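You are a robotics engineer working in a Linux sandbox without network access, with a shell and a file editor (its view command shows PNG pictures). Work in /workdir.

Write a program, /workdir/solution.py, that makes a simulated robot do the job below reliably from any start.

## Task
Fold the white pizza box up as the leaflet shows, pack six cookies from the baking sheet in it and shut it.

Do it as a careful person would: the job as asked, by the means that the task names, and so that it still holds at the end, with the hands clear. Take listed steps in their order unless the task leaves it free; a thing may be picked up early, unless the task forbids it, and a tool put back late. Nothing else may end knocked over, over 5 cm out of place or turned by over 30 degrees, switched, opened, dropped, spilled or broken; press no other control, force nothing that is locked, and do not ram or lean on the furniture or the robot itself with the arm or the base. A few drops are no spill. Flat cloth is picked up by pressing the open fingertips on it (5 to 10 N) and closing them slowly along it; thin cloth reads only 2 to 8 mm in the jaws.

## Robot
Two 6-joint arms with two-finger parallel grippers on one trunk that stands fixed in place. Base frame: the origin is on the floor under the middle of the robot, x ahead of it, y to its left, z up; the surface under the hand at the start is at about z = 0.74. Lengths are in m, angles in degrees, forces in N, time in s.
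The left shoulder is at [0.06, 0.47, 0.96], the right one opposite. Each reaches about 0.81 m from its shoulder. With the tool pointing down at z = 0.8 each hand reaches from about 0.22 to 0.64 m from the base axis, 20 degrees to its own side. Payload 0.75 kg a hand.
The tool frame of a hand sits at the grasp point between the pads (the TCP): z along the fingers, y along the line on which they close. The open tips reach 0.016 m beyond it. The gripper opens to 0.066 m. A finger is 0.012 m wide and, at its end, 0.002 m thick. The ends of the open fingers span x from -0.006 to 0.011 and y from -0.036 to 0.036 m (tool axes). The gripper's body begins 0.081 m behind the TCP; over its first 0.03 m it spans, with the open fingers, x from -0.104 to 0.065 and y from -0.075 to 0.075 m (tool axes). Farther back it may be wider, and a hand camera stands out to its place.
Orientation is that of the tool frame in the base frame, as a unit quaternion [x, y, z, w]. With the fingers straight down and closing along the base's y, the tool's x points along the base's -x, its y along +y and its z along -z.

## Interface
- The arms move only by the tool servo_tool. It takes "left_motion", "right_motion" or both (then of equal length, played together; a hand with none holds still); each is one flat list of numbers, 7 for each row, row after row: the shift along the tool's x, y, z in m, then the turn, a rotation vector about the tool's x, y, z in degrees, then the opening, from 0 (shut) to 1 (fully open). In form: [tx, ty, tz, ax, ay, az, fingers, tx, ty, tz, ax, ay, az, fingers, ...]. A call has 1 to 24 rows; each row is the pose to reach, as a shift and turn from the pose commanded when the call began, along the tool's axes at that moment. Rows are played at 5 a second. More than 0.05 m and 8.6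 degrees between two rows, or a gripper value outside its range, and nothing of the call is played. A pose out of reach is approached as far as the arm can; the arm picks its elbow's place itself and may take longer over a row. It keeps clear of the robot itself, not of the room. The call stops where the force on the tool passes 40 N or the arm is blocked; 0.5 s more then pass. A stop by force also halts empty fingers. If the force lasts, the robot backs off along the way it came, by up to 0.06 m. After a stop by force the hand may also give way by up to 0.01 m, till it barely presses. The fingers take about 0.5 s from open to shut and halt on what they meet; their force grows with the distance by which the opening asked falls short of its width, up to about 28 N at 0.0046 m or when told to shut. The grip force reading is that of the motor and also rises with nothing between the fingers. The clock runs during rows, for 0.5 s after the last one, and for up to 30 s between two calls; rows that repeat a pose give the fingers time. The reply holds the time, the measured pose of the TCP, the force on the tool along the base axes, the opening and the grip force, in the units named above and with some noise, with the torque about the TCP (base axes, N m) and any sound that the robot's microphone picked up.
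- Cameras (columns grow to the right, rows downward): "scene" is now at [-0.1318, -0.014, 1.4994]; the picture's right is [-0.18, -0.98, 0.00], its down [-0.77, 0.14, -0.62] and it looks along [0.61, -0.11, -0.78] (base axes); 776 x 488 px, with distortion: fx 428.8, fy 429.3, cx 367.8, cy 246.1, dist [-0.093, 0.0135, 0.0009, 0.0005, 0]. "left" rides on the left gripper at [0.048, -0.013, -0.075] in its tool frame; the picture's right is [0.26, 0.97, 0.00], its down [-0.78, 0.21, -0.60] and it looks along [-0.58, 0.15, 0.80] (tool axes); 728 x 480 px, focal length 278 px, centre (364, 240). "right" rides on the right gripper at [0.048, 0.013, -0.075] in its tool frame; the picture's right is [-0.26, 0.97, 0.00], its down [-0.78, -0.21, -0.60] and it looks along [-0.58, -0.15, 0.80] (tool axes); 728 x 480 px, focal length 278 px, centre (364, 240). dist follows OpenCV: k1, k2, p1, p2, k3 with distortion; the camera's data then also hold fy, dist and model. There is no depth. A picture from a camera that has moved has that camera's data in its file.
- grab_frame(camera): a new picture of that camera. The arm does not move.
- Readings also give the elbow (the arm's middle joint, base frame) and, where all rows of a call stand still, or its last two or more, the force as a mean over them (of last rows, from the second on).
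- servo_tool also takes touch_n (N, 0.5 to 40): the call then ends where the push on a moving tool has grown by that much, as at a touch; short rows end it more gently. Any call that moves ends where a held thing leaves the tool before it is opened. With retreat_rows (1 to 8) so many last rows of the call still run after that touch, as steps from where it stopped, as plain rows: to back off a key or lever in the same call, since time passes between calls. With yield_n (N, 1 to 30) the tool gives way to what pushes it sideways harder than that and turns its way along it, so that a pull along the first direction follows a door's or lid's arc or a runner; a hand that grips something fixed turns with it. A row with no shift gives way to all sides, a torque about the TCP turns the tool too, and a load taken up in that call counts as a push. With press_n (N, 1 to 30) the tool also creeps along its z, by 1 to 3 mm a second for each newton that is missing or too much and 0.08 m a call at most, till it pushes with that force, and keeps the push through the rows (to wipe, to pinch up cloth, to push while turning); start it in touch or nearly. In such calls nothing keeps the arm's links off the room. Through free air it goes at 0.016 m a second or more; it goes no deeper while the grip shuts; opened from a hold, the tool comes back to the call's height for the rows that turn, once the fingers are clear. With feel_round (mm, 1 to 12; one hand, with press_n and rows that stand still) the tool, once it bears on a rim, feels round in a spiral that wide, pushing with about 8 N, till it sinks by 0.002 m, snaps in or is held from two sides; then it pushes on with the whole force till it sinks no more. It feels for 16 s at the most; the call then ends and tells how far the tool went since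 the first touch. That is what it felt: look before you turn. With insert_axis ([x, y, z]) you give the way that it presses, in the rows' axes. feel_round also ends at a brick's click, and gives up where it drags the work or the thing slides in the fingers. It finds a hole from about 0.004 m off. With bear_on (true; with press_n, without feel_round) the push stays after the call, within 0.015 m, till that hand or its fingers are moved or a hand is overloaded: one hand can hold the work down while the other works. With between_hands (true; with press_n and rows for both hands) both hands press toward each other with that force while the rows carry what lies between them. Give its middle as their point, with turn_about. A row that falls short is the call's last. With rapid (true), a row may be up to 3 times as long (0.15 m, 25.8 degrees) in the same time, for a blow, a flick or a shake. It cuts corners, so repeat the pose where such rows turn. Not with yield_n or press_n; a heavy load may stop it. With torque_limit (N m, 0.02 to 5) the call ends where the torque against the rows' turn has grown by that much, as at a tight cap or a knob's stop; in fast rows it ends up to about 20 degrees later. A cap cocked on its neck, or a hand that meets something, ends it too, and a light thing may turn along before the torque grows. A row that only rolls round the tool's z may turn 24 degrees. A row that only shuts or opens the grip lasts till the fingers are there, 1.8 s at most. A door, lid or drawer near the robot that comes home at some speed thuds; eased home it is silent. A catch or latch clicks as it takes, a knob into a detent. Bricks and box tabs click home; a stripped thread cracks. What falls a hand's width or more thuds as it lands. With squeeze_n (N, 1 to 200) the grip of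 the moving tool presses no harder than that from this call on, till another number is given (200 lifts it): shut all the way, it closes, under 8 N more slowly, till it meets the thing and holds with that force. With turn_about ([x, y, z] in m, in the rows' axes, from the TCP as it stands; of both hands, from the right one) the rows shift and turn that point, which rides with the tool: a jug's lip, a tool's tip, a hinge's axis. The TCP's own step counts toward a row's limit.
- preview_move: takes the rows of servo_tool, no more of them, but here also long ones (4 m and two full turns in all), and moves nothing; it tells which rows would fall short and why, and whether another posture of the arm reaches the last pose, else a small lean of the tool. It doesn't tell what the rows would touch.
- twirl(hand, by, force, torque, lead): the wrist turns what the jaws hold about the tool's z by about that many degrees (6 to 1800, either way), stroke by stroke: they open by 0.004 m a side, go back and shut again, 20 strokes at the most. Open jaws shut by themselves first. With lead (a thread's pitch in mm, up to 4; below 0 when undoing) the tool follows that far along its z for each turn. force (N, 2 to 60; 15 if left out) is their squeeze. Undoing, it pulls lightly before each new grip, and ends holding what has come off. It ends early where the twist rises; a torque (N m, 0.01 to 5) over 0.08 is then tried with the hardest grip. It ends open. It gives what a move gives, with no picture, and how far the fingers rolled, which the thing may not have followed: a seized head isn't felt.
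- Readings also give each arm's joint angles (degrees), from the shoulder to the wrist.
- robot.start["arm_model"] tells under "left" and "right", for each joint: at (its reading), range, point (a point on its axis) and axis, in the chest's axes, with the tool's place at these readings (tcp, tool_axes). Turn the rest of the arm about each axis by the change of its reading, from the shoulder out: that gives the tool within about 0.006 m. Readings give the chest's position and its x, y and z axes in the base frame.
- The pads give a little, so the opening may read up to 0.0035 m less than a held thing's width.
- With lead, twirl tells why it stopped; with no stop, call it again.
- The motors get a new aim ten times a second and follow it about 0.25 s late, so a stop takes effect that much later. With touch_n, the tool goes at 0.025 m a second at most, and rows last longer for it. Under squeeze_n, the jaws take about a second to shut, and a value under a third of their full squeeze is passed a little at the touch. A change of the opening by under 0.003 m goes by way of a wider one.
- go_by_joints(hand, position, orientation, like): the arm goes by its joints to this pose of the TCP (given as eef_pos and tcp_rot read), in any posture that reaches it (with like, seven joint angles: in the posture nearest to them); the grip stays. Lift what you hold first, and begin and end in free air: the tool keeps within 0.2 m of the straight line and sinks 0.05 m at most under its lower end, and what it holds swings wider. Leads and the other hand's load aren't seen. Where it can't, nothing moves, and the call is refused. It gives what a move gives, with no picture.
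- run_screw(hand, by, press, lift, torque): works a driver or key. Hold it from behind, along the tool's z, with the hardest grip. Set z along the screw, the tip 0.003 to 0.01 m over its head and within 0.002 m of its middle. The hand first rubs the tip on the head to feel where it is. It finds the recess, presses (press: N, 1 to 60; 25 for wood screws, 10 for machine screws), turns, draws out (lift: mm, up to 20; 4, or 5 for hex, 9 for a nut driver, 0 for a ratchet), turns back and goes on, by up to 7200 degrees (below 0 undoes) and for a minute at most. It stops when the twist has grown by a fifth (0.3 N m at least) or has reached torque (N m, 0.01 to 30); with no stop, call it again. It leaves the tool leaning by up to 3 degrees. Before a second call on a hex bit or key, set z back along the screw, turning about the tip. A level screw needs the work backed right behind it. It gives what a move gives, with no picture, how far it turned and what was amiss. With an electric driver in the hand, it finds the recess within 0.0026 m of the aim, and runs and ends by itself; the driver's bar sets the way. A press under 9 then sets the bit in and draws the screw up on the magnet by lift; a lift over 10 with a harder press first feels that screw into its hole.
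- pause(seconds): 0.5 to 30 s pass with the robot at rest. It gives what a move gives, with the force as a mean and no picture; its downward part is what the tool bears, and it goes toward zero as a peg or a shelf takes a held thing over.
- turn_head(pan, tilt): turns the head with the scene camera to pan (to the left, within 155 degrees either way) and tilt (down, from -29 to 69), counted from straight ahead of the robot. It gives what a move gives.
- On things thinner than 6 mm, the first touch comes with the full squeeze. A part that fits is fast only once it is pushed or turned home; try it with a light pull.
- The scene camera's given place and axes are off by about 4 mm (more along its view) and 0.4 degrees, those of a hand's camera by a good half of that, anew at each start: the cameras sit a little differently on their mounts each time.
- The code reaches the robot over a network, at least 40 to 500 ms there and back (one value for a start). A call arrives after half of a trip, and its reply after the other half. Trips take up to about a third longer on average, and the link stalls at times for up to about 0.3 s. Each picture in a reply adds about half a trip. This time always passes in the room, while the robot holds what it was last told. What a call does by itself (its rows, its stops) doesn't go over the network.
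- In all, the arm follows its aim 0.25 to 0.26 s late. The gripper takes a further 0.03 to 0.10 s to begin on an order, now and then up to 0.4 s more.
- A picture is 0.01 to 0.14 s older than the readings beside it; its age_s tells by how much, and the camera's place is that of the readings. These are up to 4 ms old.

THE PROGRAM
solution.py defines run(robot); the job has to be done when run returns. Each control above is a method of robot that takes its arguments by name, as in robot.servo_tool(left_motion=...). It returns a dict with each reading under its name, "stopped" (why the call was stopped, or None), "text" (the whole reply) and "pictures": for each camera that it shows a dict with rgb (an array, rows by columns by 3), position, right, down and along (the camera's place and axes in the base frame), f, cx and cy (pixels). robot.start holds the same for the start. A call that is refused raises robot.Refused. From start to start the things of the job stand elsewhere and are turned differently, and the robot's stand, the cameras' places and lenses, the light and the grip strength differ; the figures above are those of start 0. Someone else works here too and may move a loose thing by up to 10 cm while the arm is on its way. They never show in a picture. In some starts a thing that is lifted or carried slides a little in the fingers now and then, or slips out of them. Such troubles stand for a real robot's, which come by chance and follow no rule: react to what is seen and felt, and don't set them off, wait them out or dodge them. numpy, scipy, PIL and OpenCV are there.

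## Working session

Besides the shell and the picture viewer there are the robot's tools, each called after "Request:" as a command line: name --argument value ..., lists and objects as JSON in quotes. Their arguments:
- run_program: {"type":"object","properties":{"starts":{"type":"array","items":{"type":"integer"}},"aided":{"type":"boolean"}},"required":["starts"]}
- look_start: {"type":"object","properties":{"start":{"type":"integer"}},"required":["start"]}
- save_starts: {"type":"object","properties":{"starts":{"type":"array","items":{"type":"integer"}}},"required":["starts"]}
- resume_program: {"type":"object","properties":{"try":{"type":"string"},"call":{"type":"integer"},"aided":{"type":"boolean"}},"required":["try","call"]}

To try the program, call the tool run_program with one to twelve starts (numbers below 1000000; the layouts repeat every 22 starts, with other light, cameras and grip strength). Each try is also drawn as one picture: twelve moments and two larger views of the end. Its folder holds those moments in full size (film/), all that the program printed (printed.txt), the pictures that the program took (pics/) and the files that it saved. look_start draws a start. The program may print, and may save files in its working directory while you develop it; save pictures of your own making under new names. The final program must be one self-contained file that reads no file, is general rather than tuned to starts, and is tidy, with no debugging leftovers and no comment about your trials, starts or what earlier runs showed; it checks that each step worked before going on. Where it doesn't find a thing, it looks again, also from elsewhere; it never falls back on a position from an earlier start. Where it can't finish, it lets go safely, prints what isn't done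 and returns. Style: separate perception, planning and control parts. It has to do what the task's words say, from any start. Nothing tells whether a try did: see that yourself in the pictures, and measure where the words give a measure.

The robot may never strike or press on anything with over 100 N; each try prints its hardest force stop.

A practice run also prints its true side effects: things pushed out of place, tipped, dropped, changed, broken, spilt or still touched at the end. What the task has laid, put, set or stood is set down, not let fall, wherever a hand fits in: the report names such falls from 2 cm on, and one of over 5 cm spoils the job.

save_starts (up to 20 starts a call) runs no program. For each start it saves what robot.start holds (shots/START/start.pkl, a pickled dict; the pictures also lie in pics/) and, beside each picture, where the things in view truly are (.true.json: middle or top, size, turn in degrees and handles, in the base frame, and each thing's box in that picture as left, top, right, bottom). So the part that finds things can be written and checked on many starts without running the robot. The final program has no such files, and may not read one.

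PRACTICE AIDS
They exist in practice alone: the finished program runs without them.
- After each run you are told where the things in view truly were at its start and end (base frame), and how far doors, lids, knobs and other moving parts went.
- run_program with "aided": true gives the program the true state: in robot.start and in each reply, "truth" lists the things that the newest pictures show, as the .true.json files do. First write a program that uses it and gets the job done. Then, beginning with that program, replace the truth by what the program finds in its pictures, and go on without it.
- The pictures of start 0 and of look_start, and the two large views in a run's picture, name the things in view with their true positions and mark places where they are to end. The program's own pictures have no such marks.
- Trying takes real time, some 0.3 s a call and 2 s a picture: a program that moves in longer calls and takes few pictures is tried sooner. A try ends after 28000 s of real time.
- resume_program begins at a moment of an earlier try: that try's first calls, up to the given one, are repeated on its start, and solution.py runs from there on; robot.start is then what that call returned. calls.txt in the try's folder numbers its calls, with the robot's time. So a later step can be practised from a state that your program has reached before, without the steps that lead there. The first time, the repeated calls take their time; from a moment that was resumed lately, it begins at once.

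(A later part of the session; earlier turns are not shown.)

Request:
run_program --starts '[9,8,11,7,13,1,5,19]' --aided true

```text
start 9: the program ran to its end; ended at 1599 s after 838 calls; force stops 1, the hardest at 44 N; side effects: none; picture: runs/062_start9/film.png
truly, at the start (base frame, m): white pizza box middle [0.368, -0.261, 0.741], turned -169.0 degrees; cookie middle [0.306, 0.07, 0.753], turned 174.0 degrees; white pizza box inside top [0.369, -0.262, 0.743], turned -169.0 degrees; cookie middle [0.465, 0.108, 0.753], turned -26.0 degrees; cookie middle [0.484, 0.03, 0.753], turned -76.0 degrees; cookie middle [0.404, 0.011, 0.753], turned 24.0 degrees; cookie middle [0.325, -0.008, 0.753], turned 124.0 degrees; cookie middle [0.386, 0.089, 0.753], turned 74.0 degrees; baking sheet middle [0.395, 0.05, 0.742], turned 104.0 degrees; white pizza box back wall middle [0.392, -0.384, 0.741], turned to -0.0 degrees (shut 90.0, open 0.0); white pizza box left side middle [0.487, -0.238, 0.741], turned to 0.0 degrees (shut 90.0, open 0.0); white pizza box left back ear middle [0.51, -0.36, 0.741], turned to 0.0 degrees (shut 90.0, open 0.0); white pizza box inner wall middle [0.334, -0.084, 0.741], turned to 0.0 degrees (shut 90.0, open 0.0); stand pillar middle [0.466, 0.252, 0.789], turned -90.0 degrees; box leaflet middle [0.656, -0.245, 0.873], turned -91.0 degrees; white pizza box right side middle [0.25, -0.284, 0.741], turned to 0.0 degrees (shut 90.0, open 0.0)
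truly, at the end (base frame, m): white pizza box inside top [0.384, -0.204, 0.743], turned -177.0 degrees; white pizza box right back ear middle [0.318, -0.304, 0.766], turned to 89.4 degrees (shut 90.0, open 0.0); white pizza box back wall middle [0.388, -0.305, 0.766], turned to 87.5 degrees (shut 90.0, open 0.0); pink ice cream ball middle [0.476, 0.34, 0.771], turned -20.0 degrees; white pizza box lid middle [0.384, -0.21, 0.787], turned to 93.8 degrees (shut 90.0, open 0.0); white pizza box right lid wing middle [0.293, -0.211, 0.768], turned to 92.2 degrees (shut 90.0, open 0.0); white pizza box right side middle [0.287, -0.207, 0.766], turned to 89.6 degrees (shut 90.0, open 0.0); stand pillar middle [0.466, 0.252, 0.789], turned -90.0 degrees; purple ice cream ball middle [0.546, 0.34, 0.771], turned 120.0 degrees; stand pillar middle [0.518, 0.252, 0.789], turned -90.0 degrees; white pizza box left side middle [0.48, -0.198, 0.766], turned to 89.9 degrees (shut 90.0, open 0.0); cone stand base middle [0.566, 0.605, 0.749], turned -90.0 degrees; wafer roll middle [0.566, 0.252, 0.783], turned -90.0 degrees; purple t-shirt middle [0.289, -0.807, 0.771]; white pizza box wall top middle [0.379, -0.104, 0.789], turned to 93.3 degrees (shut 90.0, open 0.0); blue ice cream ball middle [0.616, 0.34, 0.771], turned -90.0 degrees
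truly, parts that move: white pizza box back wall turns from 90 (shut) to 0 (open) degrees: -0 at the start, -1.8 to 90.5 on the way, 87.5 at the end; white pizza box left side turns from 90 (shut) to 0 (open) degrees: 0 at the start, 0 to 135.2 on the way, 89.9 at the end; white pizza box left back ear turns from 90 (shut) to 0 (open) degrees: 0 at the start, -1.3 to 161.5 on the way, 90 at the end; white pizza box inner wall turns from 90 (shut) to 0 (open) degrees: 0 at the start, 0 to 110.7 on the way, 85.9 at the end; white pizza box right side turns from 90 (shut) to 0 (open) degrees: 0 at the start, 0 to 134 on the way, 89.6 at the end; white pizza box right back ear turns from 90 (shut) to 0 (open) degrees: 0 at the start, -0.1 to 161.3 on the way, 89.4 at the end; white pizza box front wall turns from 90 (shut) to 0 (open) degrees: -0 at the start, -0.1 to 90.6 on the way, 89.4 at the end; white pizza box right lid wing turns from 90 (shut) to 0 (open) degrees: 0 at the start, 0 to 160.8 on the way, 92.2 at the end
shutting the lid: the lid cannot be seen
Done: the box is folded, packed with six cookies and shut.

start 8: the program ran to its end; ended at 2577 s after 2267 calls; force stops 4, the hardest at 42 N; side effects: none; picture: runs/062_start8/film.png
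truly, at the start (base frame, m): white pizza box middle [0.379, -0.275, 0.741], turned 168.0 degrees; cookie middle [0.478, 0.087, 0.753], turned -64.0 degrees; white pizza box inside top [0.379, -0.276, 0.743], turned 168.0 degrees; cookie middle [0.323, -0.01, 0.753], turned 146.0 degrees; cookie middle [0.487, 0.008, 0.753], turned -14.0 degrees; cookie middle [0.405, -0.001, 0.753], turned -114.0 degrees; cookie middle [0.396, 0.079, 0.753], turned -164.0 degrees; cookie middle [0.315, 0.07, 0.753], turned 96.0 degrees; white pizza box right front ear middle [0.287, -0.125, 0.741], turned to -0.0 degrees (shut 90.0, open 0.0); white pizza box front wall middle [0.405, -0.151, 0.741], turned to -0.0 degrees (shut 90.0, open 0.0); white pizza box wall top middle [0.41, -0.125, 0.741], turned to -0.0 degrees (shut 90.0, open 0.0); white pizza box inner wall middle [0.416, -0.098, 0.741], turned to 0.0 degrees (shut 90.0, open 0.0); white pizza box right side middle [0.261, -0.25, 0.741], turned to 0.0 degrees (shut 90.0, open 0.0); baking sheet middle [0.401, 0.039, 0.742], turned -84.0 degrees; white pizza box left front ear middle [0.523, -0.174, 0.741], turned to -0.0 degrees (shut 90.0, open 0.0); white pizza box left side middle [0.498, -0.299, 0.741], turned to 0.0 degrees (shut 90.0, open 0.0)
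truly, at the end (base frame, m): white pizza box middle [0.426, 0.11, 0.764], turned 170.0 degrees; cookie middle [0.478, 0.087, 0.753], turned -64.0 degrees; white pizza box inside top [0.426, 0.108, 0.765], turned 170.0 degrees; cookie middle [0.323, -0.011, 0.753], turned 146.0 degrees; cookie middle [0.405, -0.001, 0.753], turned -114.0 degrees; cookie middle [0.315, 0.07, 0.753], turned 96.0 degrees; white pizza box right front ear middle [0.374, 0.221, 0.792], turned to 85.3 degrees (shut 90.0, open 0.0); white pizza box wall top middle [0.45, 0.239, 0.804], turned to 44.7 degrees (shut 90.0, open 0.0); white pizza box lid flap middle [0.361, -0.246, 0.748], turned to 0.6 degrees (shut 90.0, open 0.0); white pizza box inner wall middle [0.446, 0.216, 0.815], turned to 66.4 degrees (shut 90.0, open 0.0); pink ice cream ball middle [0.526, 0.34, 0.771], turned -20.0 degrees; white pizza box front wall middle [0.447, 0.225, 0.782], turned to 51.3 degrees (shut 90.0, open 0.0); stand pillar middle [0.516, 0.252, 0.789], turned -90.0 degrees; white pizza box right side middle [0.328, 0.128, 0.789], turned to 81.2 degrees (shut 90.0, open 0.0); purple ice cream ball middle [0.596, 0.34, 0.771], turned 120.0 degrees; white pizza box left front ear middle [0.514, 0.196, 0.791], turned to 85.5 degrees (shut 90.0, open 0.0)
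truly, parts that move: white pizza box right front ear turns from 90 (shut) to 0 (open) degrees: -0 at the start, -0.4 to 145.6 on the way, 85.3 at the end; white pizza box front wall turns from 90 (shut) to 0 (open) degrees: -0 at the start, -0.1 to 90.6 on the way, 51.3 at the end; white pizza box wall top turns from 90 (shut) to 0 (open) degrees: -0 at the start, -0 to 79.9 on the way, 44.7 at the end; white pizza box inner wall turns from 90 (shut) to 0 (open) degrees: 0 at the start, 0 to 113.6 on the way, 66.4 at the end; white pizza box right side turns from 90 (shut) to 0 (open) degrees: 0 at the start, 0 to 134.1 on the way, 81.2 at the end; white pizza box left front ear turns from 90 (shut) to 0 (open) degrees: -0 at the start, -1.2 to 144.9 on the way, 85.5 at the end; white pizza box left side turns from 90 (shut) to 0 (open) degrees: 0 at the start, 0 to 135.2 on the way, 87.6 at the end; white pizza box lid turns from 90 (shut) to 0 (open) degrees: 0 at the start, -2.2 to 0.2 on the way, -2.2 at the end
folding the front wall and locking it: the left arm cannot reach
folding the front wall and locking it: the left arm cannot reach
folding the front wall and locking it: the left arm cannot reach
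folding the front wall and locking it: the left arm cannot reach
Not done: folding the front wall and locking it: the box cannot be made out.

start 11: the program ran to its end; ended at 1025 s after 699 calls; force stops 3, the hardest at 48 N; side effects: none; picture: runs/062_start11/film.png
truly, at the start (base frame, m): white pizza box middle [0.446, -0.249, 0.741], turned -168.0 degrees; cookie middle [0.39, 0.085, 0.753], turned 157.0 degrees; white pizza box inside top [0.446, -0.251, 0.743], turned -168.0 degrees; cookie middle [0.381, 0.166, 0.753], turned 57.0 degrees; cookie middle [0.46, 0.176, 0.753], turned 7.0 degrees; cookie middle [0.47, 0.094, 0.753], turned 107.0 degrees; cookie middle [0.4, 0.003, 0.753], turned -103.0 degrees; cookie middle [0.48, 0.013, 0.753], turned -153.0 degrees; baking sheet middle [0.43, 0.089, 0.742], turned -173.0 degrees; white pizza box right front ear middle [0.302, -0.149, 0.741], turned to -0.0 degrees (shut 90.0, open 0.0); white pizza box wall top middle [0.415, -0.099, 0.741], turned to -0.0 degrees (shut 90.0, open 0.0); white pizza box front wall middle [0.42, -0.126, 0.741], turned to -0.0 degrees (shut 90.0, open 0.0); white pizza box inner wall middle [0.409, -0.073, 0.741], turned to 0.0 degrees (shut 90.0, open 0.0); white pizza box right side middle [0.328, -0.274, 0.741], turned to 0.0 degrees (shut 90.0, open 0.0); stand pillar middle [0.616, 0.252, 0.789], turned -90.0 degrees; white pizza box left front ear middle [0.538, -0.1, 0.741], turned to -0.0 degrees (shut 90.0, open 0.0)
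truly, at the end (base frame, m): white pizza box middle [0.453, -0.015, 0.763], turned 154.0 degrees; cookie middle [0.391, 0.085, 0.753], turned 157.0 degrees; white pizza box inside top [0.452, -0.017, 0.764], turned 154.0 degrees; cookie middle [0.381, 0.166, 0.753], turned 57.0 degrees; cookie middle [0.46, 0.176, 0.753], turned 7.0 degrees; cookie middle [0.47, 0.094, 0.753], turned 107.0 degrees; cookie middle [0.401, 0.002, 0.753], turned -103.0 degrees; cookie middle [0.48, 0.013, 0.753], turned -153.0 degrees; white pizza box lid flap middle [0.292, -0.339, 0.745], turned to 0.5 degrees (shut 90.0, open 0.0); white pizza box lid middle [0.344, -0.235, 0.75], turned to 0.9 degrees (shut 90.0, open 0.0); white pizza box left lid wing middle [0.442, -0.287, 0.747], turned to 0.9 degrees (shut 90.0, open 0.0); white pizza box right lid wing middle [0.243, -0.189, 0.754], turned to 0.0 degrees (shut 90.0, open 0.0); white pizza box left back ear middle [0.473, -0.154, 0.781], turned to 53.0 degrees (shut 90.0, open 0.0); white pizza box back wall middle [0.397, -0.127, 0.756], turned to -0.7 degrees (shut 90.0, open 0.0); pink ice cream ball middle [0.626, 0.34, 0.771], turned -20.0 degrees; white pizza box right front ear middle [0.433, 0.105, 0.799], turned to 86.5 degrees (shut 90.0, open 0.0)
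truly, parts that move: white pizza box right front ear turns from 90 (shut) to 0 (open) degrees: -0 at the start, -1 to 146.2 on the way, 86.5 at the end; white pizza box wall top turns from 90 (shut) to 0 (open) degrees: -0 at the start, -0.2 to 89.4 on the way, 31.3 at the end; white pizza box front wall turns from 90 (shut) to 0 (open) degrees: -0 at the start, -0.1 to 90.9 on the way, 51.8 at the end; white pizza box inner wall turns from 90 (shut) to 0 (open) degrees: 0 at the start, 0 to 120.4 on the way, 71.4 at the end; white pizza box right side turns from 90 (shut) to 0 (open) degrees: 0 at the start, 0 to 134.7 on the way, 79.7 at the end; white pizza box left front ear turns from 90 (shut) to 0 (open) degrees: -0 at the start, -1.5 to 148.6 on the way, 87.8 at the end; white pizza box left side turns from 90 (shut) to 0 (open) degrees: 0 at the start, 0 to 135.5 on the way, 80.9 at the end; white pizza box right back ear turns from 90 (shut) to 0 (open) degrees: 0 at the start, -1 to 161.7 on the way, 87.1 at the end
folding the front wall and locking it: stopped in row 1 (left hand): the held thing left the tool; the commanded pose is now the measured one
folding the front wall and locking it: stopped in row 2 (left hand): the held thing left the tool; the commanded pose is now the measured one
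folding the front wall and locking it: stopped in row 2 (left hand): the force on the tool passed its limit at 48 N (the readings are from after the stop); the commanded pose is now the measured one
folding the front wall and locking it: stopped in row 9 (left hand): the held thing left the tool; the commanded pose is now the measured one
folding the front wall and locking it: the box does not look as expected
folding the front wall and locking it: the box does not look as expected
folding the front wall and locking it: the box does not look as expected
Not done: folding the front wall and locking it.

start 7: the program ran to its end; ended at 1654 s after 1695 calls; force stops 5, the hardest at 42 N; side effects: none; picture: runs/062_start7/film.png
truly, at the start (base frame, m): white pizza box middle [0.468, -0.193, 0.741], turned 178.0 degrees; cookie middle [0.363, 0.145, 0.753], turned 140.0 degrees; white pizza box inside top [0.467, -0.194, 0.743], turned 178.0 degrees; cookie middle [0.446, 0.225, 0.753], turned -170.0 degrees; cookie middle [0.527, 0.145, 0.753], turned -20.0 degrees; cookie middle [0.528, 0.225, 0.753], turned -70.0 degrees; cookie middle [0.364, 0.225, 0.753], turned 90.0 degrees; cookie middle [0.445, 0.145, 0.753], turned -120.0 degrees; white pizza box right front ear middle [0.351, -0.061, 0.741], turned to -0.0 degrees (shut 90.0, open 0.0); white pizza box wall top middle [0.473, -0.039, 0.741], turned to -0.0 degrees (shut 90.0, open 0.0); white pizza box inner wall middle [0.474, -0.013, 0.741], turned to 0.0 degrees (shut 90.0, open 0.0); white pizza box front wall middle [0.472, -0.067, 0.741], turned to -0.0 degrees (shut 90.0, open 0.0); white pizza box right side middle [0.347, -0.188, 0.741], turned to 0.0 degrees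 (shut 90.0, open 0.0); baking sheet middle [0.445, 0.185, 0.742], turned -90.0 degrees; white pizza box left front ear middle [0.592, -0.069, 0.741], turned to -0.0 degrees (shut 90.0, open 0.0); white pizza box right back ear middle [0.343, -0.314, 0.741], turned to 0.0 degrees (shut 90.0, open 0.0)
truly, at the end (base frame, m): white pizza box middle [0.368, -0.116, 0.742], turned 164.0 degrees; cookie middle [0.363, 0.145, 0.753], turned 140.0 degrees; white pizza box inside top [0.368, -0.118, 0.743], turned 164.0 degrees; cookie middle [0.446, 0.225, 0.753], turned -170.0 degrees; cookie middle [0.527, 0.145, 0.753], turned -20.0 degrees; cookie middle [0.528, 0.225, 0.753], turned -70.0 degrees; cookie middle [0.364, 0.225, 0.753], turned 90.0 degrees; cookie middle [0.445, 0.145, 0.753], turned -120.0 degrees; white pizza box lid flap middle [0.268, -0.464, 0.742], turned to 0.2 degrees (shut 90.0, open 0.0); white pizza box lid middle [0.3, -0.353, 0.741], turned to 0.0 degrees (shut 90.0, open 0.0); white pizza box left lid wing middle [0.405, -0.387, 0.742], turned to 0.7 degrees (shut 90.0, open 0.0); white pizza box right lid wing middle [0.192, -0.325, 0.742], turned to 0.0 degrees (shut 90.0, open 0.0); white pizza box left back ear middle [0.411, -0.233, 0.769], turned to 85.8 degrees (shut 90.0, open 0.0); white pizza box back wall middle [0.333, -0.237, 0.742], turned to -0.0 degrees (shut 90.0, open 0.0); white pizza box right back ear middle [0.271, -0.19, 0.769], turned to 91.0 degrees (shut 90.0, open 0.0); purple t-shirt middle [0.439, -0.757, 0.771]
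truly, parts that move: white pizza box right front ear turns from 90 (shut) to 0 (open) degrees: -0 at the start, -1.3 to 146.8 on the way, 85.6 at the end; white pizza box wall top turns from 90 (shut) to 0 (open) degrees: -0 at the start, -1.7 to 80.2 on the way, 43 at the end; white pizza box inner wall turns from 90 (shut) to 0 (open) degrees: 0 at the start, -0.1 to 123.1 on the way, 68.1 at the end; white pizza box front wall turns from 90 (shut) to 0 (open) degrees: -0 at the start, -0.1 to 90.6 on the way, 52.6 at the end; white pizza box right side turns from 90 (shut) to 0 (open) degrees: 0 at the start, 0 to 134.2 on the way, 81.5 at the end; white pizza box left front ear turns from 90 (shut) to 0 (open) degrees: -0 at the start, -1.3 to 147.5 on the way, 85.7 at the end; white pizza box right back ear turns from 90 (shut) to 0 (open) degrees: 0 at the start, -1.3 to 162.3 on the way, 91 at the end; white pizza box right lid wing turns from 90 (shut) to 0 (open) degrees: 0 at the start, 0 to 0.1 on the way, 0 at the end
folding the front wall and locking it: stopped in row 2 (left hand): the held thing left the tool; the commanded pose is now the measured one
folding the front wall and locking it: stopped in row 6 (left hand): the force on the tool passed its limit at 40 N (the readings are from after the stop); the commanded pose is now the measured one
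folding the front wall and locking it: the inner wall did not roll in
folding the front wall and locking it: the inner wall did not roll in
folding the front wall and locking it: the inner wall did not roll in
Not done: folding the front wall and locking it.

start 13: the program ran to its end; ended at 858 s after 640 calls; force stops 2, the hardest at 44 N; side effects: cookie box front is still touched; cookie box inner is still touched; cookie box flap is still touched; cookie box right side is still touched; picture: runs/062_start13/film.png
truly, at the start (base frame, m): white pizza box middle [0.356, -0.199, 0.741], turned -148.0 degrees; cookie middle [0.478, 0.12, 0.753], turned -20.0 degrees; white pizza box inside top [0.357, -0.201, 0.743], turned -148.0 degrees; cookie middle [0.478, 0.2, 0.753], turned -70.0 degrees; cookie middle [0.396, 0.2, 0.753], turned -170.0 degrees; cookie middle [0.314, 0.12, 0.753], turned 140.0 degrees; cookie middle [0.314, 0.2, 0.753], turned 90.0 degrees; cookie middle [0.396, 0.12, 0.753], turned -120.0 degrees; baking sheet middle [0.396, 0.16, 0.742], turned -90.0 degrees; stand pillar middle [0.516, 0.352, 0.789], turned -90.0 degrees; white pizza box front wall middle [0.29, -0.092, 0.741], turned to -0.0 degrees (shut 90.0, open 0.0); white pizza box wall top middle [0.276, -0.069, 0.741], turned to 0.0 degrees (shut 90.0, open 0.0); white pizza box inner wall middle [0.262, -0.046, 0.741], turned to 0.0 degrees (shut 90.0, open 0.0); white pizza box left front ear middle [0.392, -0.027, 0.741], turned to -0.0 degrees (shut 90.0, open 0.0); white pizza box left side middle [0.459, -0.136, 0.741], turned to 0.0 degrees (shut 90.0, open 0.0); stand pillar middle [0.568, 0.352, 0.789], turned -90.0 degrees
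truly, at the end (base frame, m): white pizza box middle [0.294, 0.386, 0.922], turned 163.0 degrees; cookie middle [0.478, 0.12, 0.753], turned -20.0 degrees; white pizza box inside top [0.294, 0.384, 0.923], turned 163.0 degrees; cookie middle [0.478, 0.2, 0.753], turned -70.0 degrees; cookie middle [0.396, 0.2, 0.753], turned -170.0 degrees; cookie middle [0.314, 0.12, 0.753], turned 140.0 degrees; cookie middle [0.314, 0.2, 0.753], turned 90.0 degrees; cookie middle [0.396, 0.12, 0.753], turned -120.0 degrees; white pizza box right front ear middle [0.292, 0.48, 1.002], turned to 89.2 degrees (shut 90.0, open 0.0); white pizza box inner wall middle [0.345, 0.446, 0.969], turned to 97.7 degrees (shut 90.0, open 0.0); white pizza box front wall middle [0.348, 0.468, 0.963], turned to 86.4 degrees (shut 90.0, open 0.0); white pizza box wall top middle [0.359, 0.456, 0.985], turned to 42.2 degrees (shut 90.0, open 0.0); white pizza box right side middle [0.227, 0.401, 0.996], turned to 87.3 degrees (shut 90.0, open 0.0); white pizza box left side middle [0.382, 0.353, 0.887], turned to 87.3 degrees (shut 90.0, open 0.0); white pizza box right back ear middle [0.207, 0.305, 0.961], turned to 85.2 degrees (shut 90.0, open 0.0); white pizza box back wall middle [0.242, 0.275, 0.897], turned to 2.0 degrees (shut 90.0, open 0.0)
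truly, parts that move: white pizza box front wall turns from 90 (shut) to 0 (open) degrees: -0 at the start, -0.6 to 90.6 on the way, 86.4 at the end; white pizza box wall top turns from 90 (shut) to 0 (open) degrees: 0 at the start, 0 to 66.9 on the way, 42.2 at the end; white pizza box inner wall turns from 90 (shut) to 0 (open) degrees: 0 at the start, 0 to 122.4 on the way, 97.7 at the end; white pizza box left front ear turns from 90 (shut) to 0 (open) degrees: -0 at the start, -1.6 to 149.1 on the way, 89.2 at the end; white pizza box left side turns from 90 (shut) to 0 (open) degrees: 0 at the start, 0 to 135.5 on the way, 87.3 at the end; white pizza box right side turns from 90 (shut) to 0 (open) degrees: 0 at the start, 0 to 133.5 on the way, 87.3 at the end; white pizza box right back ear turns from 90 (shut) to 0 (open) degrees: 0 at the start, -0.2 to 162.7 on the way, 85.2 at the end; white pizza box right lid wing turns from 90 (shut) to 0 (open) degrees: 0 at the start, 0 to 0.5 on the way, 0.5 at the end
folding the front wall and locking it: stopped in row 2 (left hand): the held thing left the tool; the commanded pose is now the measured one
folding the front wall and locking it: the box does not look as expected
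Not done: folding the front wall and locking it: the box cannot be made out.

start 1: the program ran to its end; ended at 747 s after 241 calls; force stops 0; side effects: none; picture: runs/062_start1/film.png
truly, at the start (base frame, m): white pizza box middle [0.322, -0.074, 0.741], turned 158.0 degrees; cookie middle [0.317, 0.225, 0.753], turned 114.0 degrees; white pizza box inside top [0.322, -0.076, 0.743], turned 158.0 degrees; cookie middle [0.481, 0.237, 0.753], turned -86.0 degrees; cookie middle [0.393, 0.311, 0.753], turned 64.0 degrees; cookie middle [0.475, 0.317, 0.753], turned -36.0 degrees; cookie middle [0.399, 0.231, 0.753], turned 14.0 degrees; cookie middle [0.311, 0.305, 0.753], turned 164.0 degrees; white pizza box front wall middle [0.369, 0.043, 0.741], turned to -0.0 degrees (shut 90.0, open 0.0); white pizza box wall top middle [0.379, 0.068, 0.741], turned to -0.0 degrees (shut 90.0, open 0.0); white pizza box left side middle [0.434, -0.119, 0.741], turned to 0.0 degrees (shut 90.0, open 0.0); white pizza box inner wall middle [0.389, 0.093, 0.741], turned to 0.0 degrees (shut 90.0, open 0.0); white pizza box left front ear middle [0.481, -0.001, 0.741], turned to -0.0 degrees (shut 90.0, open 0.0); white pizza box right side middle [0.21, -0.029, 0.741], turned to 0.0 degrees (shut 90.0, open 0.0); white pizza box right front ear middle [0.258, 0.089, 0.741], turned to -0.0 degrees (shut 90.0, open 0.0); stand pillar middle [0.466, 0.402, 0.789], turned -90.0 degrees
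truly, at the end (base frame, m): white pizza box middle [0.478, -0.077, 0.741], turned 176.0 degrees; cookie middle [0.317, 0.225, 0.753], turned 114.0 degrees; white pizza box inside top [0.477, -0.078, 0.743], turned 176.0 degrees; cookie middle [0.481, 0.237, 0.753], turned -86.0 degrees; cookie middle [0.393, 0.311, 0.753], turned 64.0 degrees; cookie middle [0.475, 0.317, 0.753], turned -36.0 degrees; cookie middle [0.399, 0.231, 0.753], turned 14.0 degrees; cookie middle [0.311, 0.305, 0.753], turned 164.0 degrees; stand pillar middle [0.466, 0.402, 0.789], turned -90.0 degrees; white pizza box right lid wing middle [0.35, -0.318, 0.742], turned to 0.1 degrees (shut 90.0, open 0.0); pink ice cream ball middle [0.476, 0.49, 0.771], turned -20.0 degrees; purple t-shirt middle [0.289, -0.657, 0.771]; white pizza box lid flap middle [0.453, -0.438, 0.742], turned to 0.1 degrees (shut 90.0, open 0.0); stand pillar middle [0.518, 0.402, 0.789], turned -90.0 degrees; baking sheet middle [0.396, 0.271, 0.742], turned 94.0 degrees; white pizza box lid middle [0.461, -0.322, 0.741], turned to 0.0 degrees (shut 90.0, open 0.0)
truly, parts that move: white pizza box front wall turns from 90 (shut) to 0 (open) degrees: -0 at the start, -0 to 0.3 on the way, 0.1 at the end; white pizza box wall top turns from 90 (shut) to 0 (open) degrees: -0 at the start, -0 to 0.3 on the way, 0.1 at the end; white pizza box left side turns from 90 (shut) to 0 (open) degrees: 0 at the start, 0 to 135.7 on the way, 80.4 at the end; white pizza box inner wall turns from 90 (shut) to 0 (open) degrees: 0 at the start, 0 to 0 on the way, -0 at the end; white pizza box left front ear turns from 90 (shut) to 0 (open) degrees: -0 at the start, -1.8 to 3.4 on the way, 1.5 at the end; white pizza box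 right side turns from 90 (shut) to 0 (open) degrees: 0 at the start, 0 to 73.9 on the way, 37.8 at the end; white pizza box right front ear turns from 90 (shut) to 0 (open) degrees: -0 at the start, -0 to 0.4 on the way, 0.3 at the end; white pizza box lid flap turns from 90 (shut) to 0 (open) degrees: 0 at the start, 0 to 0.1 on the way, 0.1 at the end
folding the right side up: the right arm cannot reach
folding the right side up: the right arm cannot reach
folding the right side up: the right arm cannot reach
folding the right side up: the right arm cannot reach
folding the right side up: out of reach
folding the right side up: out of reach
folding the right side up: out of reach
folding the right side up: out of reach
folding the right side up: out of reach
folding the right side up: out of reach
folding the right side up: out of reach
folding the right side up: out of reach
folding the right side up: out of reach
Not done: folding the right side up.

start 5: the program ran to its end; ended at 1488 s after 932 calls; force stops 3, the hardest at 40 N; side effects: cookie sheet was pushed out of place; picture: runs/062_start5/film.png
truly, at the start (base frame, m): white pizza box middle [0.311, -0.299, 0.741], turned -157.0 degrees; cookie middle [0.36, 0.05, 0.753], turned -3.0 degrees; white pizza box inside top [0.312, -0.301, 0.743], turned -157.0 degrees; cookie middle [0.298, 0.147, 0.753], turned 147.0 degrees; cookie middle [0.378, 0.128, 0.753], turned 47.0 degrees; cookie middle [0.28, 0.069, 0.753], turned 97.0 degrees; cookie middle [0.458, 0.109, 0.753], turned -53.0 degrees; cookie middle [0.439, 0.032, 0.753], turned -103.0 degrees; baking sheet middle [0.369, 0.089, 0.742], turned 77.0 degrees; white pizza box left side middle [0.423, -0.253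, 0.741], turned to 0.0 degrees (shut 90.0, open 0.0); white pizza box left front ear middle [0.373, -0.135, 0.741], turned to -0.0 degrees (shut 90.0, open 0.0); white pizza box front wall middle [0.263, -0.183, 0.741], turned to -0.0 degrees (shut 90.0, open 0.0); white pizza box wall top middle [0.252, -0.158, 0.741], turned to 0.0 degrees (shut 90.0, open 0.0); stand pillar middle [0.466, 0.252, 0.789], turned -90.0 degrees; white pizza box inner wall middle [0.242, -0.133, 0.741], turned to 0.0 degrees (shut 90.0, open 0.0); stand pillar middle [0.518, 0.252, 0.789], turned -90.0 degrees
truly, at the end (base frame, m): white pizza box middle [0.327, -0.05, 0.741], turned -142.0 degrees; cookie middle [0.39, -0.041, 0.752], turned -98.0 degrees; white pizza box inside top [0.328, -0.051, 0.743], turned -142.0 degrees; cookie middle [0.306, -0.109, 0.752], turned 1.0 degrees; cookie middle [0.364, -0.096, 0.752], turned 110.0 degrees; cookie middle [0.327, -0.042, 0.752], turned -70.0 degrees; cookie middle [0.35, 0.018, 0.752], turned 25.0 degrees; cookie middle [0.268, -0.05, 0.752], turned 128.0 degrees; white pizza box right lid wing middle [0.304, -0.173, 0.87], turned to 84.8 degrees (shut 90.0, open 0.0); pink ice cream ball middle [0.478, 0.346, 0.771], turned -21.0 degrees; stand pillar middle [0.466, 0.258, 0.789], turned -91.0 degrees; purple ice cream ball middle [0.548, 0.344, 0.771], turned 119.0 degrees; stand pillar middle [0.518, 0.257, 0.789], turned -91.0 degrees; white pizza box lid middle [0.39, -0.131, 0.873], turned to 53.2 degrees (shut 90.0, open 0.0); white pizza box lid flap middle [0.361, -0.094, 0.968], turned to 65.3 degrees (shut 90.0, open 0.0); white pizza box right back ear middle [0.33, -0.168, 0.766], turned to 96.2 degrees (shut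 90.0, open 0.0)
truly, parts that move: white pizza box left side turns from 90 (shut) to 0 (open) degrees: 0 at the start, 0 to 134.5 on the way, 89.3 at the end; white pizza box left front ear turns from 90 (shut) to 0 (open) degrees: -0 at the start, -0.9 to 144.9 on the way, 89.6 at the end; white pizza box front wall turns from 90 (shut) to 0 (open) degrees: -0 at the start, -0.2 to 90.6 on the way, 89.4 at the end; white pizza box wall top turns from 90 (shut) to 0 (open) degrees: 0 at the start, 0 to 97.3 on the way, 91.3 at the end; white pizza box inner wall turns from 90 (shut) to 0 (open) degrees: 0 at the start, 0 to 110.5 on the way, 87.8 at the end; white pizza box left back ear turns from 90 (shut) to 0 (open) degrees: 0 at the start, -0.4 to 162.8 on the way, 96.5 at the end; white pizza box right back ear turns from 90 (shut) to 0 (open) degrees: 0 at the start, -0.7 to 162.1 on the way, 96.2 at the end; white pizza box back wall turns from 90 (shut) to 0 (open) degrees: -0 at the start, -1 to 90.5 on the way, 56.2 at the end
shutting the lid: the wings did not go inside the tray
shutting the lid: stopped in row 7 (right hand): the force on the tool passed its limit at 40 N (the readings are from after the stop); the commanded pose is now the measured one
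shutting the lid: the left arm fell short
Not done: shutting the lid.

start 19: the program ran to its end; ended at 2969 s after 2223 calls; force stops 25, the hardest at 45 N; side effects: none; picture: runs/062_start19/film.png
truly, at the start (base frame, m): white pizza box middle [0.448, -0.24, 0.741], turned -175.0 degrees; cookie middle [0.585, 0.194, 0.753], turned -17.0 degrees; white pizza box inside top [0.448, -0.242, 0.743], turned -175.0 degrees; cookie middle [0.51, 0.162, 0.753], turned 83.0 degrees; cookie middle [0.434, 0.13, 0.753], turned -177.0 degrees; cookie middle [0.541, 0.088, 0.753], turned 33.0 degrees; cookie middle [0.466, 0.056, 0.753], turned 133.0 degrees; cookie middle [0.616, 0.12, 0.753], turned -67.0 degrees; white pizza box front wall middle [0.437, -0.115, 0.741], turned to -0.0 degrees (shut 90.0, open 0.0); white pizza box right front ear middle [0.316, -0.124, 0.741], turned to -0.0 degrees (shut 90.0, open 0.0); white pizza box wall top middle [0.434, -0.088, 0.741], turned to -0.0 degrees (shut 90.0, open 0.0); white pizza box inner wall middle [0.432, -0.061, 0.741], turned to 0.0 degrees (shut 90.0, open 0.0); white pizza box right side middle [0.328, -0.251, 0.741], turned to 0.0 degrees (shut 90.0, open 0.0); white pizza box left front ear middle [0.556, -0.103, 0.741], turned to -0.0 degrees (shut 90.0, open 0.0); baking sheet middle [0.525, 0.125, 0.742], turned 113.0 degrees; white pizza box left side middle [0.568, -0.229, 0.741], turned to 0.0 degrees (shut 90.0, open 0.0)
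truly, at the end (base frame, m): white pizza box middle [0.419, -0.132, 0.742], turned 170.0 degrees; cookie middle [0.585, 0.194, 0.753], turned -17.0 degrees; white pizza box inside top [0.419, -0.133, 0.743], turned 170.0 degrees; cookie middle [0.51, 0.162, 0.753], turned 83.0 degrees; cookie middle [0.434, 0.13, 0.753], turned -177.0 degrees; cookie middle [0.541, 0.088, 0.753], turned 33.0 degrees; cookie middle [0.466, 0.056, 0.753], turned 133.0 degrees; cookie middle [0.616, 0.12, 0.753], turned -67.0 degrees; white pizza box lid flap middle [0.359, -0.489, 0.742], turned to 0.1 degrees (shut 90.0, open 0.0); white pizza box right lid wing middle [0.269, -0.36, 0.741], turned to -0.0 degrees (shut 90.0, open 0.0); white pizza box lid middle [0.378, -0.375, 0.741], turned to 0.2 degrees (shut 90.0, open 0.0); white pizza box left lid wing middle [0.487, -0.396, 0.742], turned to 0.6 degrees (shut 90.0, open 0.0); white pizza box right back ear middle [0.333, -0.219, 0.766], turned to 85.6 degrees (shut 90.0, open 0.0); white pizza box back wall middle [0.398, -0.256, 0.742], turned to -0.2 degrees (shut 90.0, open 0.0); white pizza box left back ear middle [0.471, -0.242, 0.765], turned to 85.2 degrees (shut 90.0, open 0.0); purple t-shirt middle [0.439, -0.757, 0.771]
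truly, parts that move: white pizza box front wall turns from 90 (shut) to 0 (open) degrees: -0 at the start, -0.2 to 90.6 on the way, 89.6 at the end; white pizza box right front ear turns from 90 (shut) to 0 (open) degrees: -0 at the start, -0.3 to 146.8 on the way, 89.6 at the end; white pizza box wall top turns from 90 (shut) to 0 (open) degrees: -0 at the start, -0 to 85.3 on the way, 76.6 at the end; white pizza box inner wall turns from 90 (shut) to 0 (open) degrees: 0 at the start, 0 to 110 on the way, 102.3 at the end; white pizza box right side turns from 90 (shut) to 0 (open) degrees: 0 at the start, 0 to 133.8 on the way, 88.7 at the end; white pizza box left front ear turns from 90 (shut) to 0 (open) degrees: -0 at the start, -1.1 to 145 on the way, 89.6 at the end; white pizza box left side turns from 90 (shut) to 0 (open) degrees: 0 at the start, 0 to 135.1 on the way, 91.2 at the end; white pizza box back wall turns from 90 (shut) to 0 (open) degrees: -0 at the start, -1.5 to 1.5 on the way, -0.2 at the end
Not done: folding the front wall and locking it.
```

```bash
cd /workdir; for s in 7 11; do t=$(grep -n "> roll_front" runs/062_start$s/log.txt | head -1 | cut -d: -f1); echo "== $s"; tail -n +$t runs/062_start$s/log.txt | head -42 | sed -E 's/stopped in //; s/\(the readings.*//; s/; the commanded.*//; s/ +/ /g' | cut -c1-150; done
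```

```text
== 7
 552 > roll_front
 552 plan wall r (ls,0.055,1,-3,25) c2
 560 look#274r m0.70 (365,-119,170)[-4 5 1] | [-0 0 1][-0.2 -0.0 0.0]
 565 shut r 1.8
 566 #279 r [-92 49 21] e [1 -1 -0] F [1 0 10] w2 (368,-124,169) fw=42 ls=92 rs=79 lfe=88
 566 look#281 m0.66 (364,-118,170)[-4 6 1] | 
 566 plan roll l (0,0.05,1,0) c1
 571 #283 l [60 -199 61] e [3 -0 -1] F [-1 -0 2] w12 (368,-124,169) fw=42 wt=1 iw=1 ls=92 rfe=87 lfe=88
 571 look#286l m0.67 (364,-119,170)[-4 5 1] | [-0 1 0][-0.2 -0.2 -0.3]
 576 #288 l [52 -123 81] e [-5 -4 -1] F [5 -5 1] w29 (368,-124,169) fw=87 wt=4 iw=3 ls=92 rs=79 rfe=89 lfe=90
 578 #291 l [49 -107 68] e [-4 -0 5] F [4 -7 5] w60 (367,-124,170) fw=91 wt=27 iw=14 ls=92 rs=79 rfe=94
 581 #294 l [50 -94 40] e [-4 2 2] F [2 -4 5] w61 (367,-124,170) fw=91 wt=44 iw=46 ls=92 rs=82 rfe=96
 582 #297 l [66 -89 25] e [12 7 -2] F [3 -2 4] w48 (367,-124,170) fw=87 wt=46 iw=76 ls=92 rs=84 rfe=89
 585 #300 l [61 -96 23] e [5 1 -0] F [3 -1 4] w28 (368,-124,169) fw=88 wt=44 iw=102 ls=92 rs=86 rfe=89
 588 #303 l [51 -94 13] e [-5 -3 3] F [0 1 6] w27 (368,-124,169) fw=90 wt=42 iw=112 ls=92 rs=86 rfe=91
 589 #306 l [53 -95 7] e [-3 -4 -3] F [4 -6 2] w28 (368,-124,169) fw=89 wt=42 iw=114 ls=92 rs=87 rfe=90
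 590 #309 l [53 -95 7] e [-3 -4 -3] F [-7 6 -3] w28 (368,-124,169) fw=89 wt=42 iw=114 ls=92 rs=87 rfe=90
 592 #312 l [53 -104 9] e [0 2 -1] F [-9 10 -5] w9 (367,-127,171) fw=91 wt=57 iw=122 ls=92 rs=88 rfe=90
 599 #315 l [53 -104 10] e [1 -0 1] F [-6 8 -5] w9 (367,-127,171) fw=90 wt=59 iw=120 ls=92 rs=88 rfe=90
 600 shut l 8.8
 602 #319 l [53 -105 10] e [0 -0 0] F [-6 6 -4] w9 (367,-127,171) fw=90 wt=60 iw=120 ls=92 rs=88 rfe=90
 603 #322 r [-93 49 21] e [-0 1 -1] F [-2 -1 -2] w2 (367,-127,170) fw=90 wt=60 iw=120 ls=92 rs=88 rfe=90
 606 #325 r [-91 63 61] e [2 -3 4] F [-5 -2 -3] w54 (365,-127,170) fw=90 wt=60 iw=120 ls=92 rs=88 rfe=90
 606 look#328r m0.69 (360,-124,171)[-5 3 1]t1 wt=90/60 iw=88/120 rs=94/88 BAD | [-0 -1 1][-0.2 -0.1 0.2]
 606 plan lock r (-0.08,20,25,1) c1
 615 #331 r [-76 -99 67] e [-1 1 -4] F [1 2 1] w0 (364,-128,170) fw=90 wt=60 iw=120 ls=92 rs=88 rfe=90
 615 look#334r m0.63 (361,-124,170)[-3 4 0]t1 wt=90/60 iw=88/120 rs=94/88 BAD | [-2 -2 -2][-0.2 -0.0 0.2]
 618 #336 r [-76 -100 56] e [-1 -1 -0] F [-3 -3 2] w0 (364,-128,170) fw=90 wt=60 iw=120 ls=92 rs=88 rfe=90
 619 #339 r [-76 -99 54] e [0 0 -2] F [-4 -3 -1] w0 (363,-128,170) fw=90 wt=60 iw=120 ls=92 rs=88 rfe=90
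 620 #342 l [54 -104 13] e [2 1 3] F [-3 3 -2] w9 (363,-128,170) fw=90 wt=60 iw=120 ls=92 rs=88 rfe=90
 622 #345 r [-77 -99 54] e [1 1 3] F [-7 -6 14] w0 (362,-128,170) fw=90 wt=60 iw=119 ls=92 rs=88 rfe=90
 623 #348 l [53 -104 13] e [0 0 0] F [-3 3 -4] w9 (362,-128,170) fw=90 wt=60 iw=119 ls=92 rs=88 rfe=90
 625 #351 r [-77 -99 53] e [1 1 2] F [-2 -3 19] w0 (362,-128,170) fw=90 wt=61 iw=119 ls=92 rs=88 rfe=90
 626 #354 l [53 -104 13] e [0 -0 0] F [-2 4 -4] w9 (362,-128,170) fw=90 wt=61 iw=119 ls=92 rs=88 rfe=90
 628 #357 r [-77 -99 53] e [1 1 2] F [5 4 26] w0 (362,-128,170) fw=90 wt=61 iw=118 ls=92 rs=88 rfe=90
 629 #360 l [53 -104 13] e [0 0 0] F [-3 3 -4] w9 (362,-128,170) fw=90 wt=62 iw=118 ls=92 rs=88 rfe=90
 631 #363 r [-77 -99 53] e [1 1 2] F [4 4 25] w0 (362,-128,170) fw=90 wt=62 iw=117 ls=92 rs=88 rfe=90
 632 #366 l [53 -104 13] e [-0 -0 0] F [-2 2 -4] w9 (362,-128,170) fw=90 wt=63 iw=116 ls=92 rs=88 rfe=90
 634 #369 r [-77 -99 53] e [1 1 2] F [-5 -4 31] w0 (362,-128,170) fw=90 wt=66 iw=114 ls=92 rs=88 rfe=90
 636 #372 r [-78 -40 89] e [1 1 3] F [-7 -6 -2] w0 (361,-129,170) fw=90 wt=66 iw=114 ls=92 rs=88 rfe=90
 636 look#375r m0.61 (358,-126,170)[-3 3 -0]t2 wt=90/66 iw=88/114 rs=98/88 BAD | [-1 -1 -2][-0.2 -0.2 0.2]
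 640 #377 l [53 -94 6] e [1 -1 -4] F [4 -4 2] w30 (359,-132,170) fw=89 wt=50 iw=103 ls=87 rs=87 rfe=90
== 11
 508 > roll_front
 508 plan wall r (ls,0.055,1,-3,25) c2
 517 look#247r m0.72 (363,-176,160)[2 -1 0] | [-1 1 -0][-0.0 -0.0 0.2]
 522 shut r 2.0
 524 #252 r [-100 52 22] e [-0 -2 1] F [-2 -2 12] w2 (360,-175,160) fw=36 ls=92 rs=80 lfe=88
 524 look#254 m0.66 (362,-175,161)[2 -0 1] | 
 524 plan roll l (0,0.05,1,-15) c6
 529 #256 l [52 -200 49] e [2 2 -5] F [0 0 1] w12 (360,-175,160) fw=36 wt=1 iw=1 ls=92 rfe=86 lfe=88
 529 look#259l m0.67 (363,-176,161)[3 -1 1] | [-2 1 0][0.2 0.2 -0.2]
 534 #261 l [43 -123 83] e [-6 -7 1] F [6 -5 3] w30 (360,-175,160) fw=84 wt=5 iw=4 ls=92 rfe=88 lfe=90
 537 #264 l [44 -103 68] e [-4 -1 5] F [5 -6 4] w60 (360,-175,160) fw=91 wt=27 iw=14 ls=92 rs=79 rfe=94
 539 #267 l [45 -89 43] e [-3 2 4] F [2 -3 6] w60 (360,-175,160) fw=90 wt=59 iw=25 ls=92 rs=84 rfe=97
 541 #270 l [57 -83 25] e [9 8 -2] F [4 -2 5] w48 (360,-175,160) fw=89 wt=76 iw=43 ls=92 rs=88 rfe=92
 543 #273 l [55 -91 19] e [7 3 -4] F [7 -6 4] w27 (360,-176,160) fw=88 wt=82 iw=66 ls=92 rs=88 rfe=89
 546 #276 l [44 -92 11] e [-5 -4 1] F [7 -7 5] w27 (360,-176,160) fw=88 wt=89 iw=67 ls=92 rs=89 rfe=90
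 547 STOP row 1 (left hand): the held thing left the tool
 547 #279 l [44 -92 11] e [-5 -4 1] F [4 -6 0] w27 (360,-176,160) fw=88 wt=89 iw=67 ls=92 rs=89 rfe=90
 547 !! folding the front wall and locking it: row 1 (left hand): the held thing left the tool
 565 look#289 m0.64 (365,-176,161)[3 -1 1] fw=51 wt=39 iw=47 | 
 565 plan both_ends r (rs,0,1,0,0) c0
 593 look#292r m0.68 (365,-175,161)[3 -0 1] wt=41/50 iw=48/37 | [-1 0 1][0.0 -0.0 -0.0]
 598 shut r 1.9
 602 look#298r m0.68 (373,-160,169)[3 -1 0] wt=41/50 iw=48/37 | [0 -1 1][-0.0 -0.1 -0.1]
 602 > roll_front
 602 plan wall r (ls,0.055,1,-3,25) c2
 610 look#302r m0.66 (373,-160,169)[3 -1 0] | [-1 0 -0][-0.1 -0.1 0.2]
 614 shut r 2.0
 616 #306 r [-100 54 22] e [0 -1 1] F [4 2 14] w2 (370,-159,169) fw=50 iw=37 ls=92 lfe=88
 616 look#308 m0.61 (373,-160,169)[3 -1 0] iw=47/37 ls=97/92 lfe=83/88 | 
 616 plan roll l (0,0.05,1,-15) c6
 621 #310 l [48 -142 82] e [0 0 -3] F [-0 1 2] w66 (370,-159,169) fw=50 wt=50 iw=37 ls=92 rs=80 rfe=86 lfe=88
 621 look#313l m0.61 (373,-160,169)[3 -1 0] wt=41/50 iw=48/37 ls=96/92 lfe=83/88 | [0 -2 0][-0.1 -0.0 -0.1]
 626 #315 l [45 -88 45] e [-2 -4 0] F [5 -7 3] w42 (370,-159,169) fw=86 wt=56 iw=39 ls=92 rs=83 rfe=110
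 627 #318 l [46 -87 34] e [-1 4 2] F [3 -5 5] w55 (370,-159,169) fw=77 wt=64 iw=49 ls=92 rs=88 rfe=98
 630 STOP row 5 (left hand): the held thing left the tool
 630 #321 l [46 -88 29] e [-1 2 5] F [-3 4 2] w51 (370,-158,169) fw=84 wt=62 iw=66 ls=92 rs=88 rfe=89
 631 #324 l [48 -88 31] e [-0 3 7] F [4 -5 0] w38 (371,-159,169) fw=84 wt=65 iw=59 ls=92 rs=87 rfe=89
 633 #327 l [47 -91 31] e [-2 2 8] F [2 -1 2] w26 (371,-160,169) fw=87 wt=69 iw=69 ls=92 rs=87 rfe=89
 636 #330 l [48 -91 9] e [-2 -2 -0] F [6 -10 4] w26 (372,-162,169) fw=88 wt=80 iw=79 ls=92 rs=88 rfe=90
 638 #333 l [48 -90 9] e [-1 -2 -1] F [5 -8 2] w25 (372,-161,169) fw=88 wt=79 iw=76 ls=92 rs=88 rfe=89
 639 STOP row 2 (left hand): the held thing left the tool
 639 #336 l [48 -92 9] e [-0 -1 -1] F [0 -0 0] w28 (372,-163,170) fw=88 wt=80 iw=80 ls=92 rs=88 rfe=90
```

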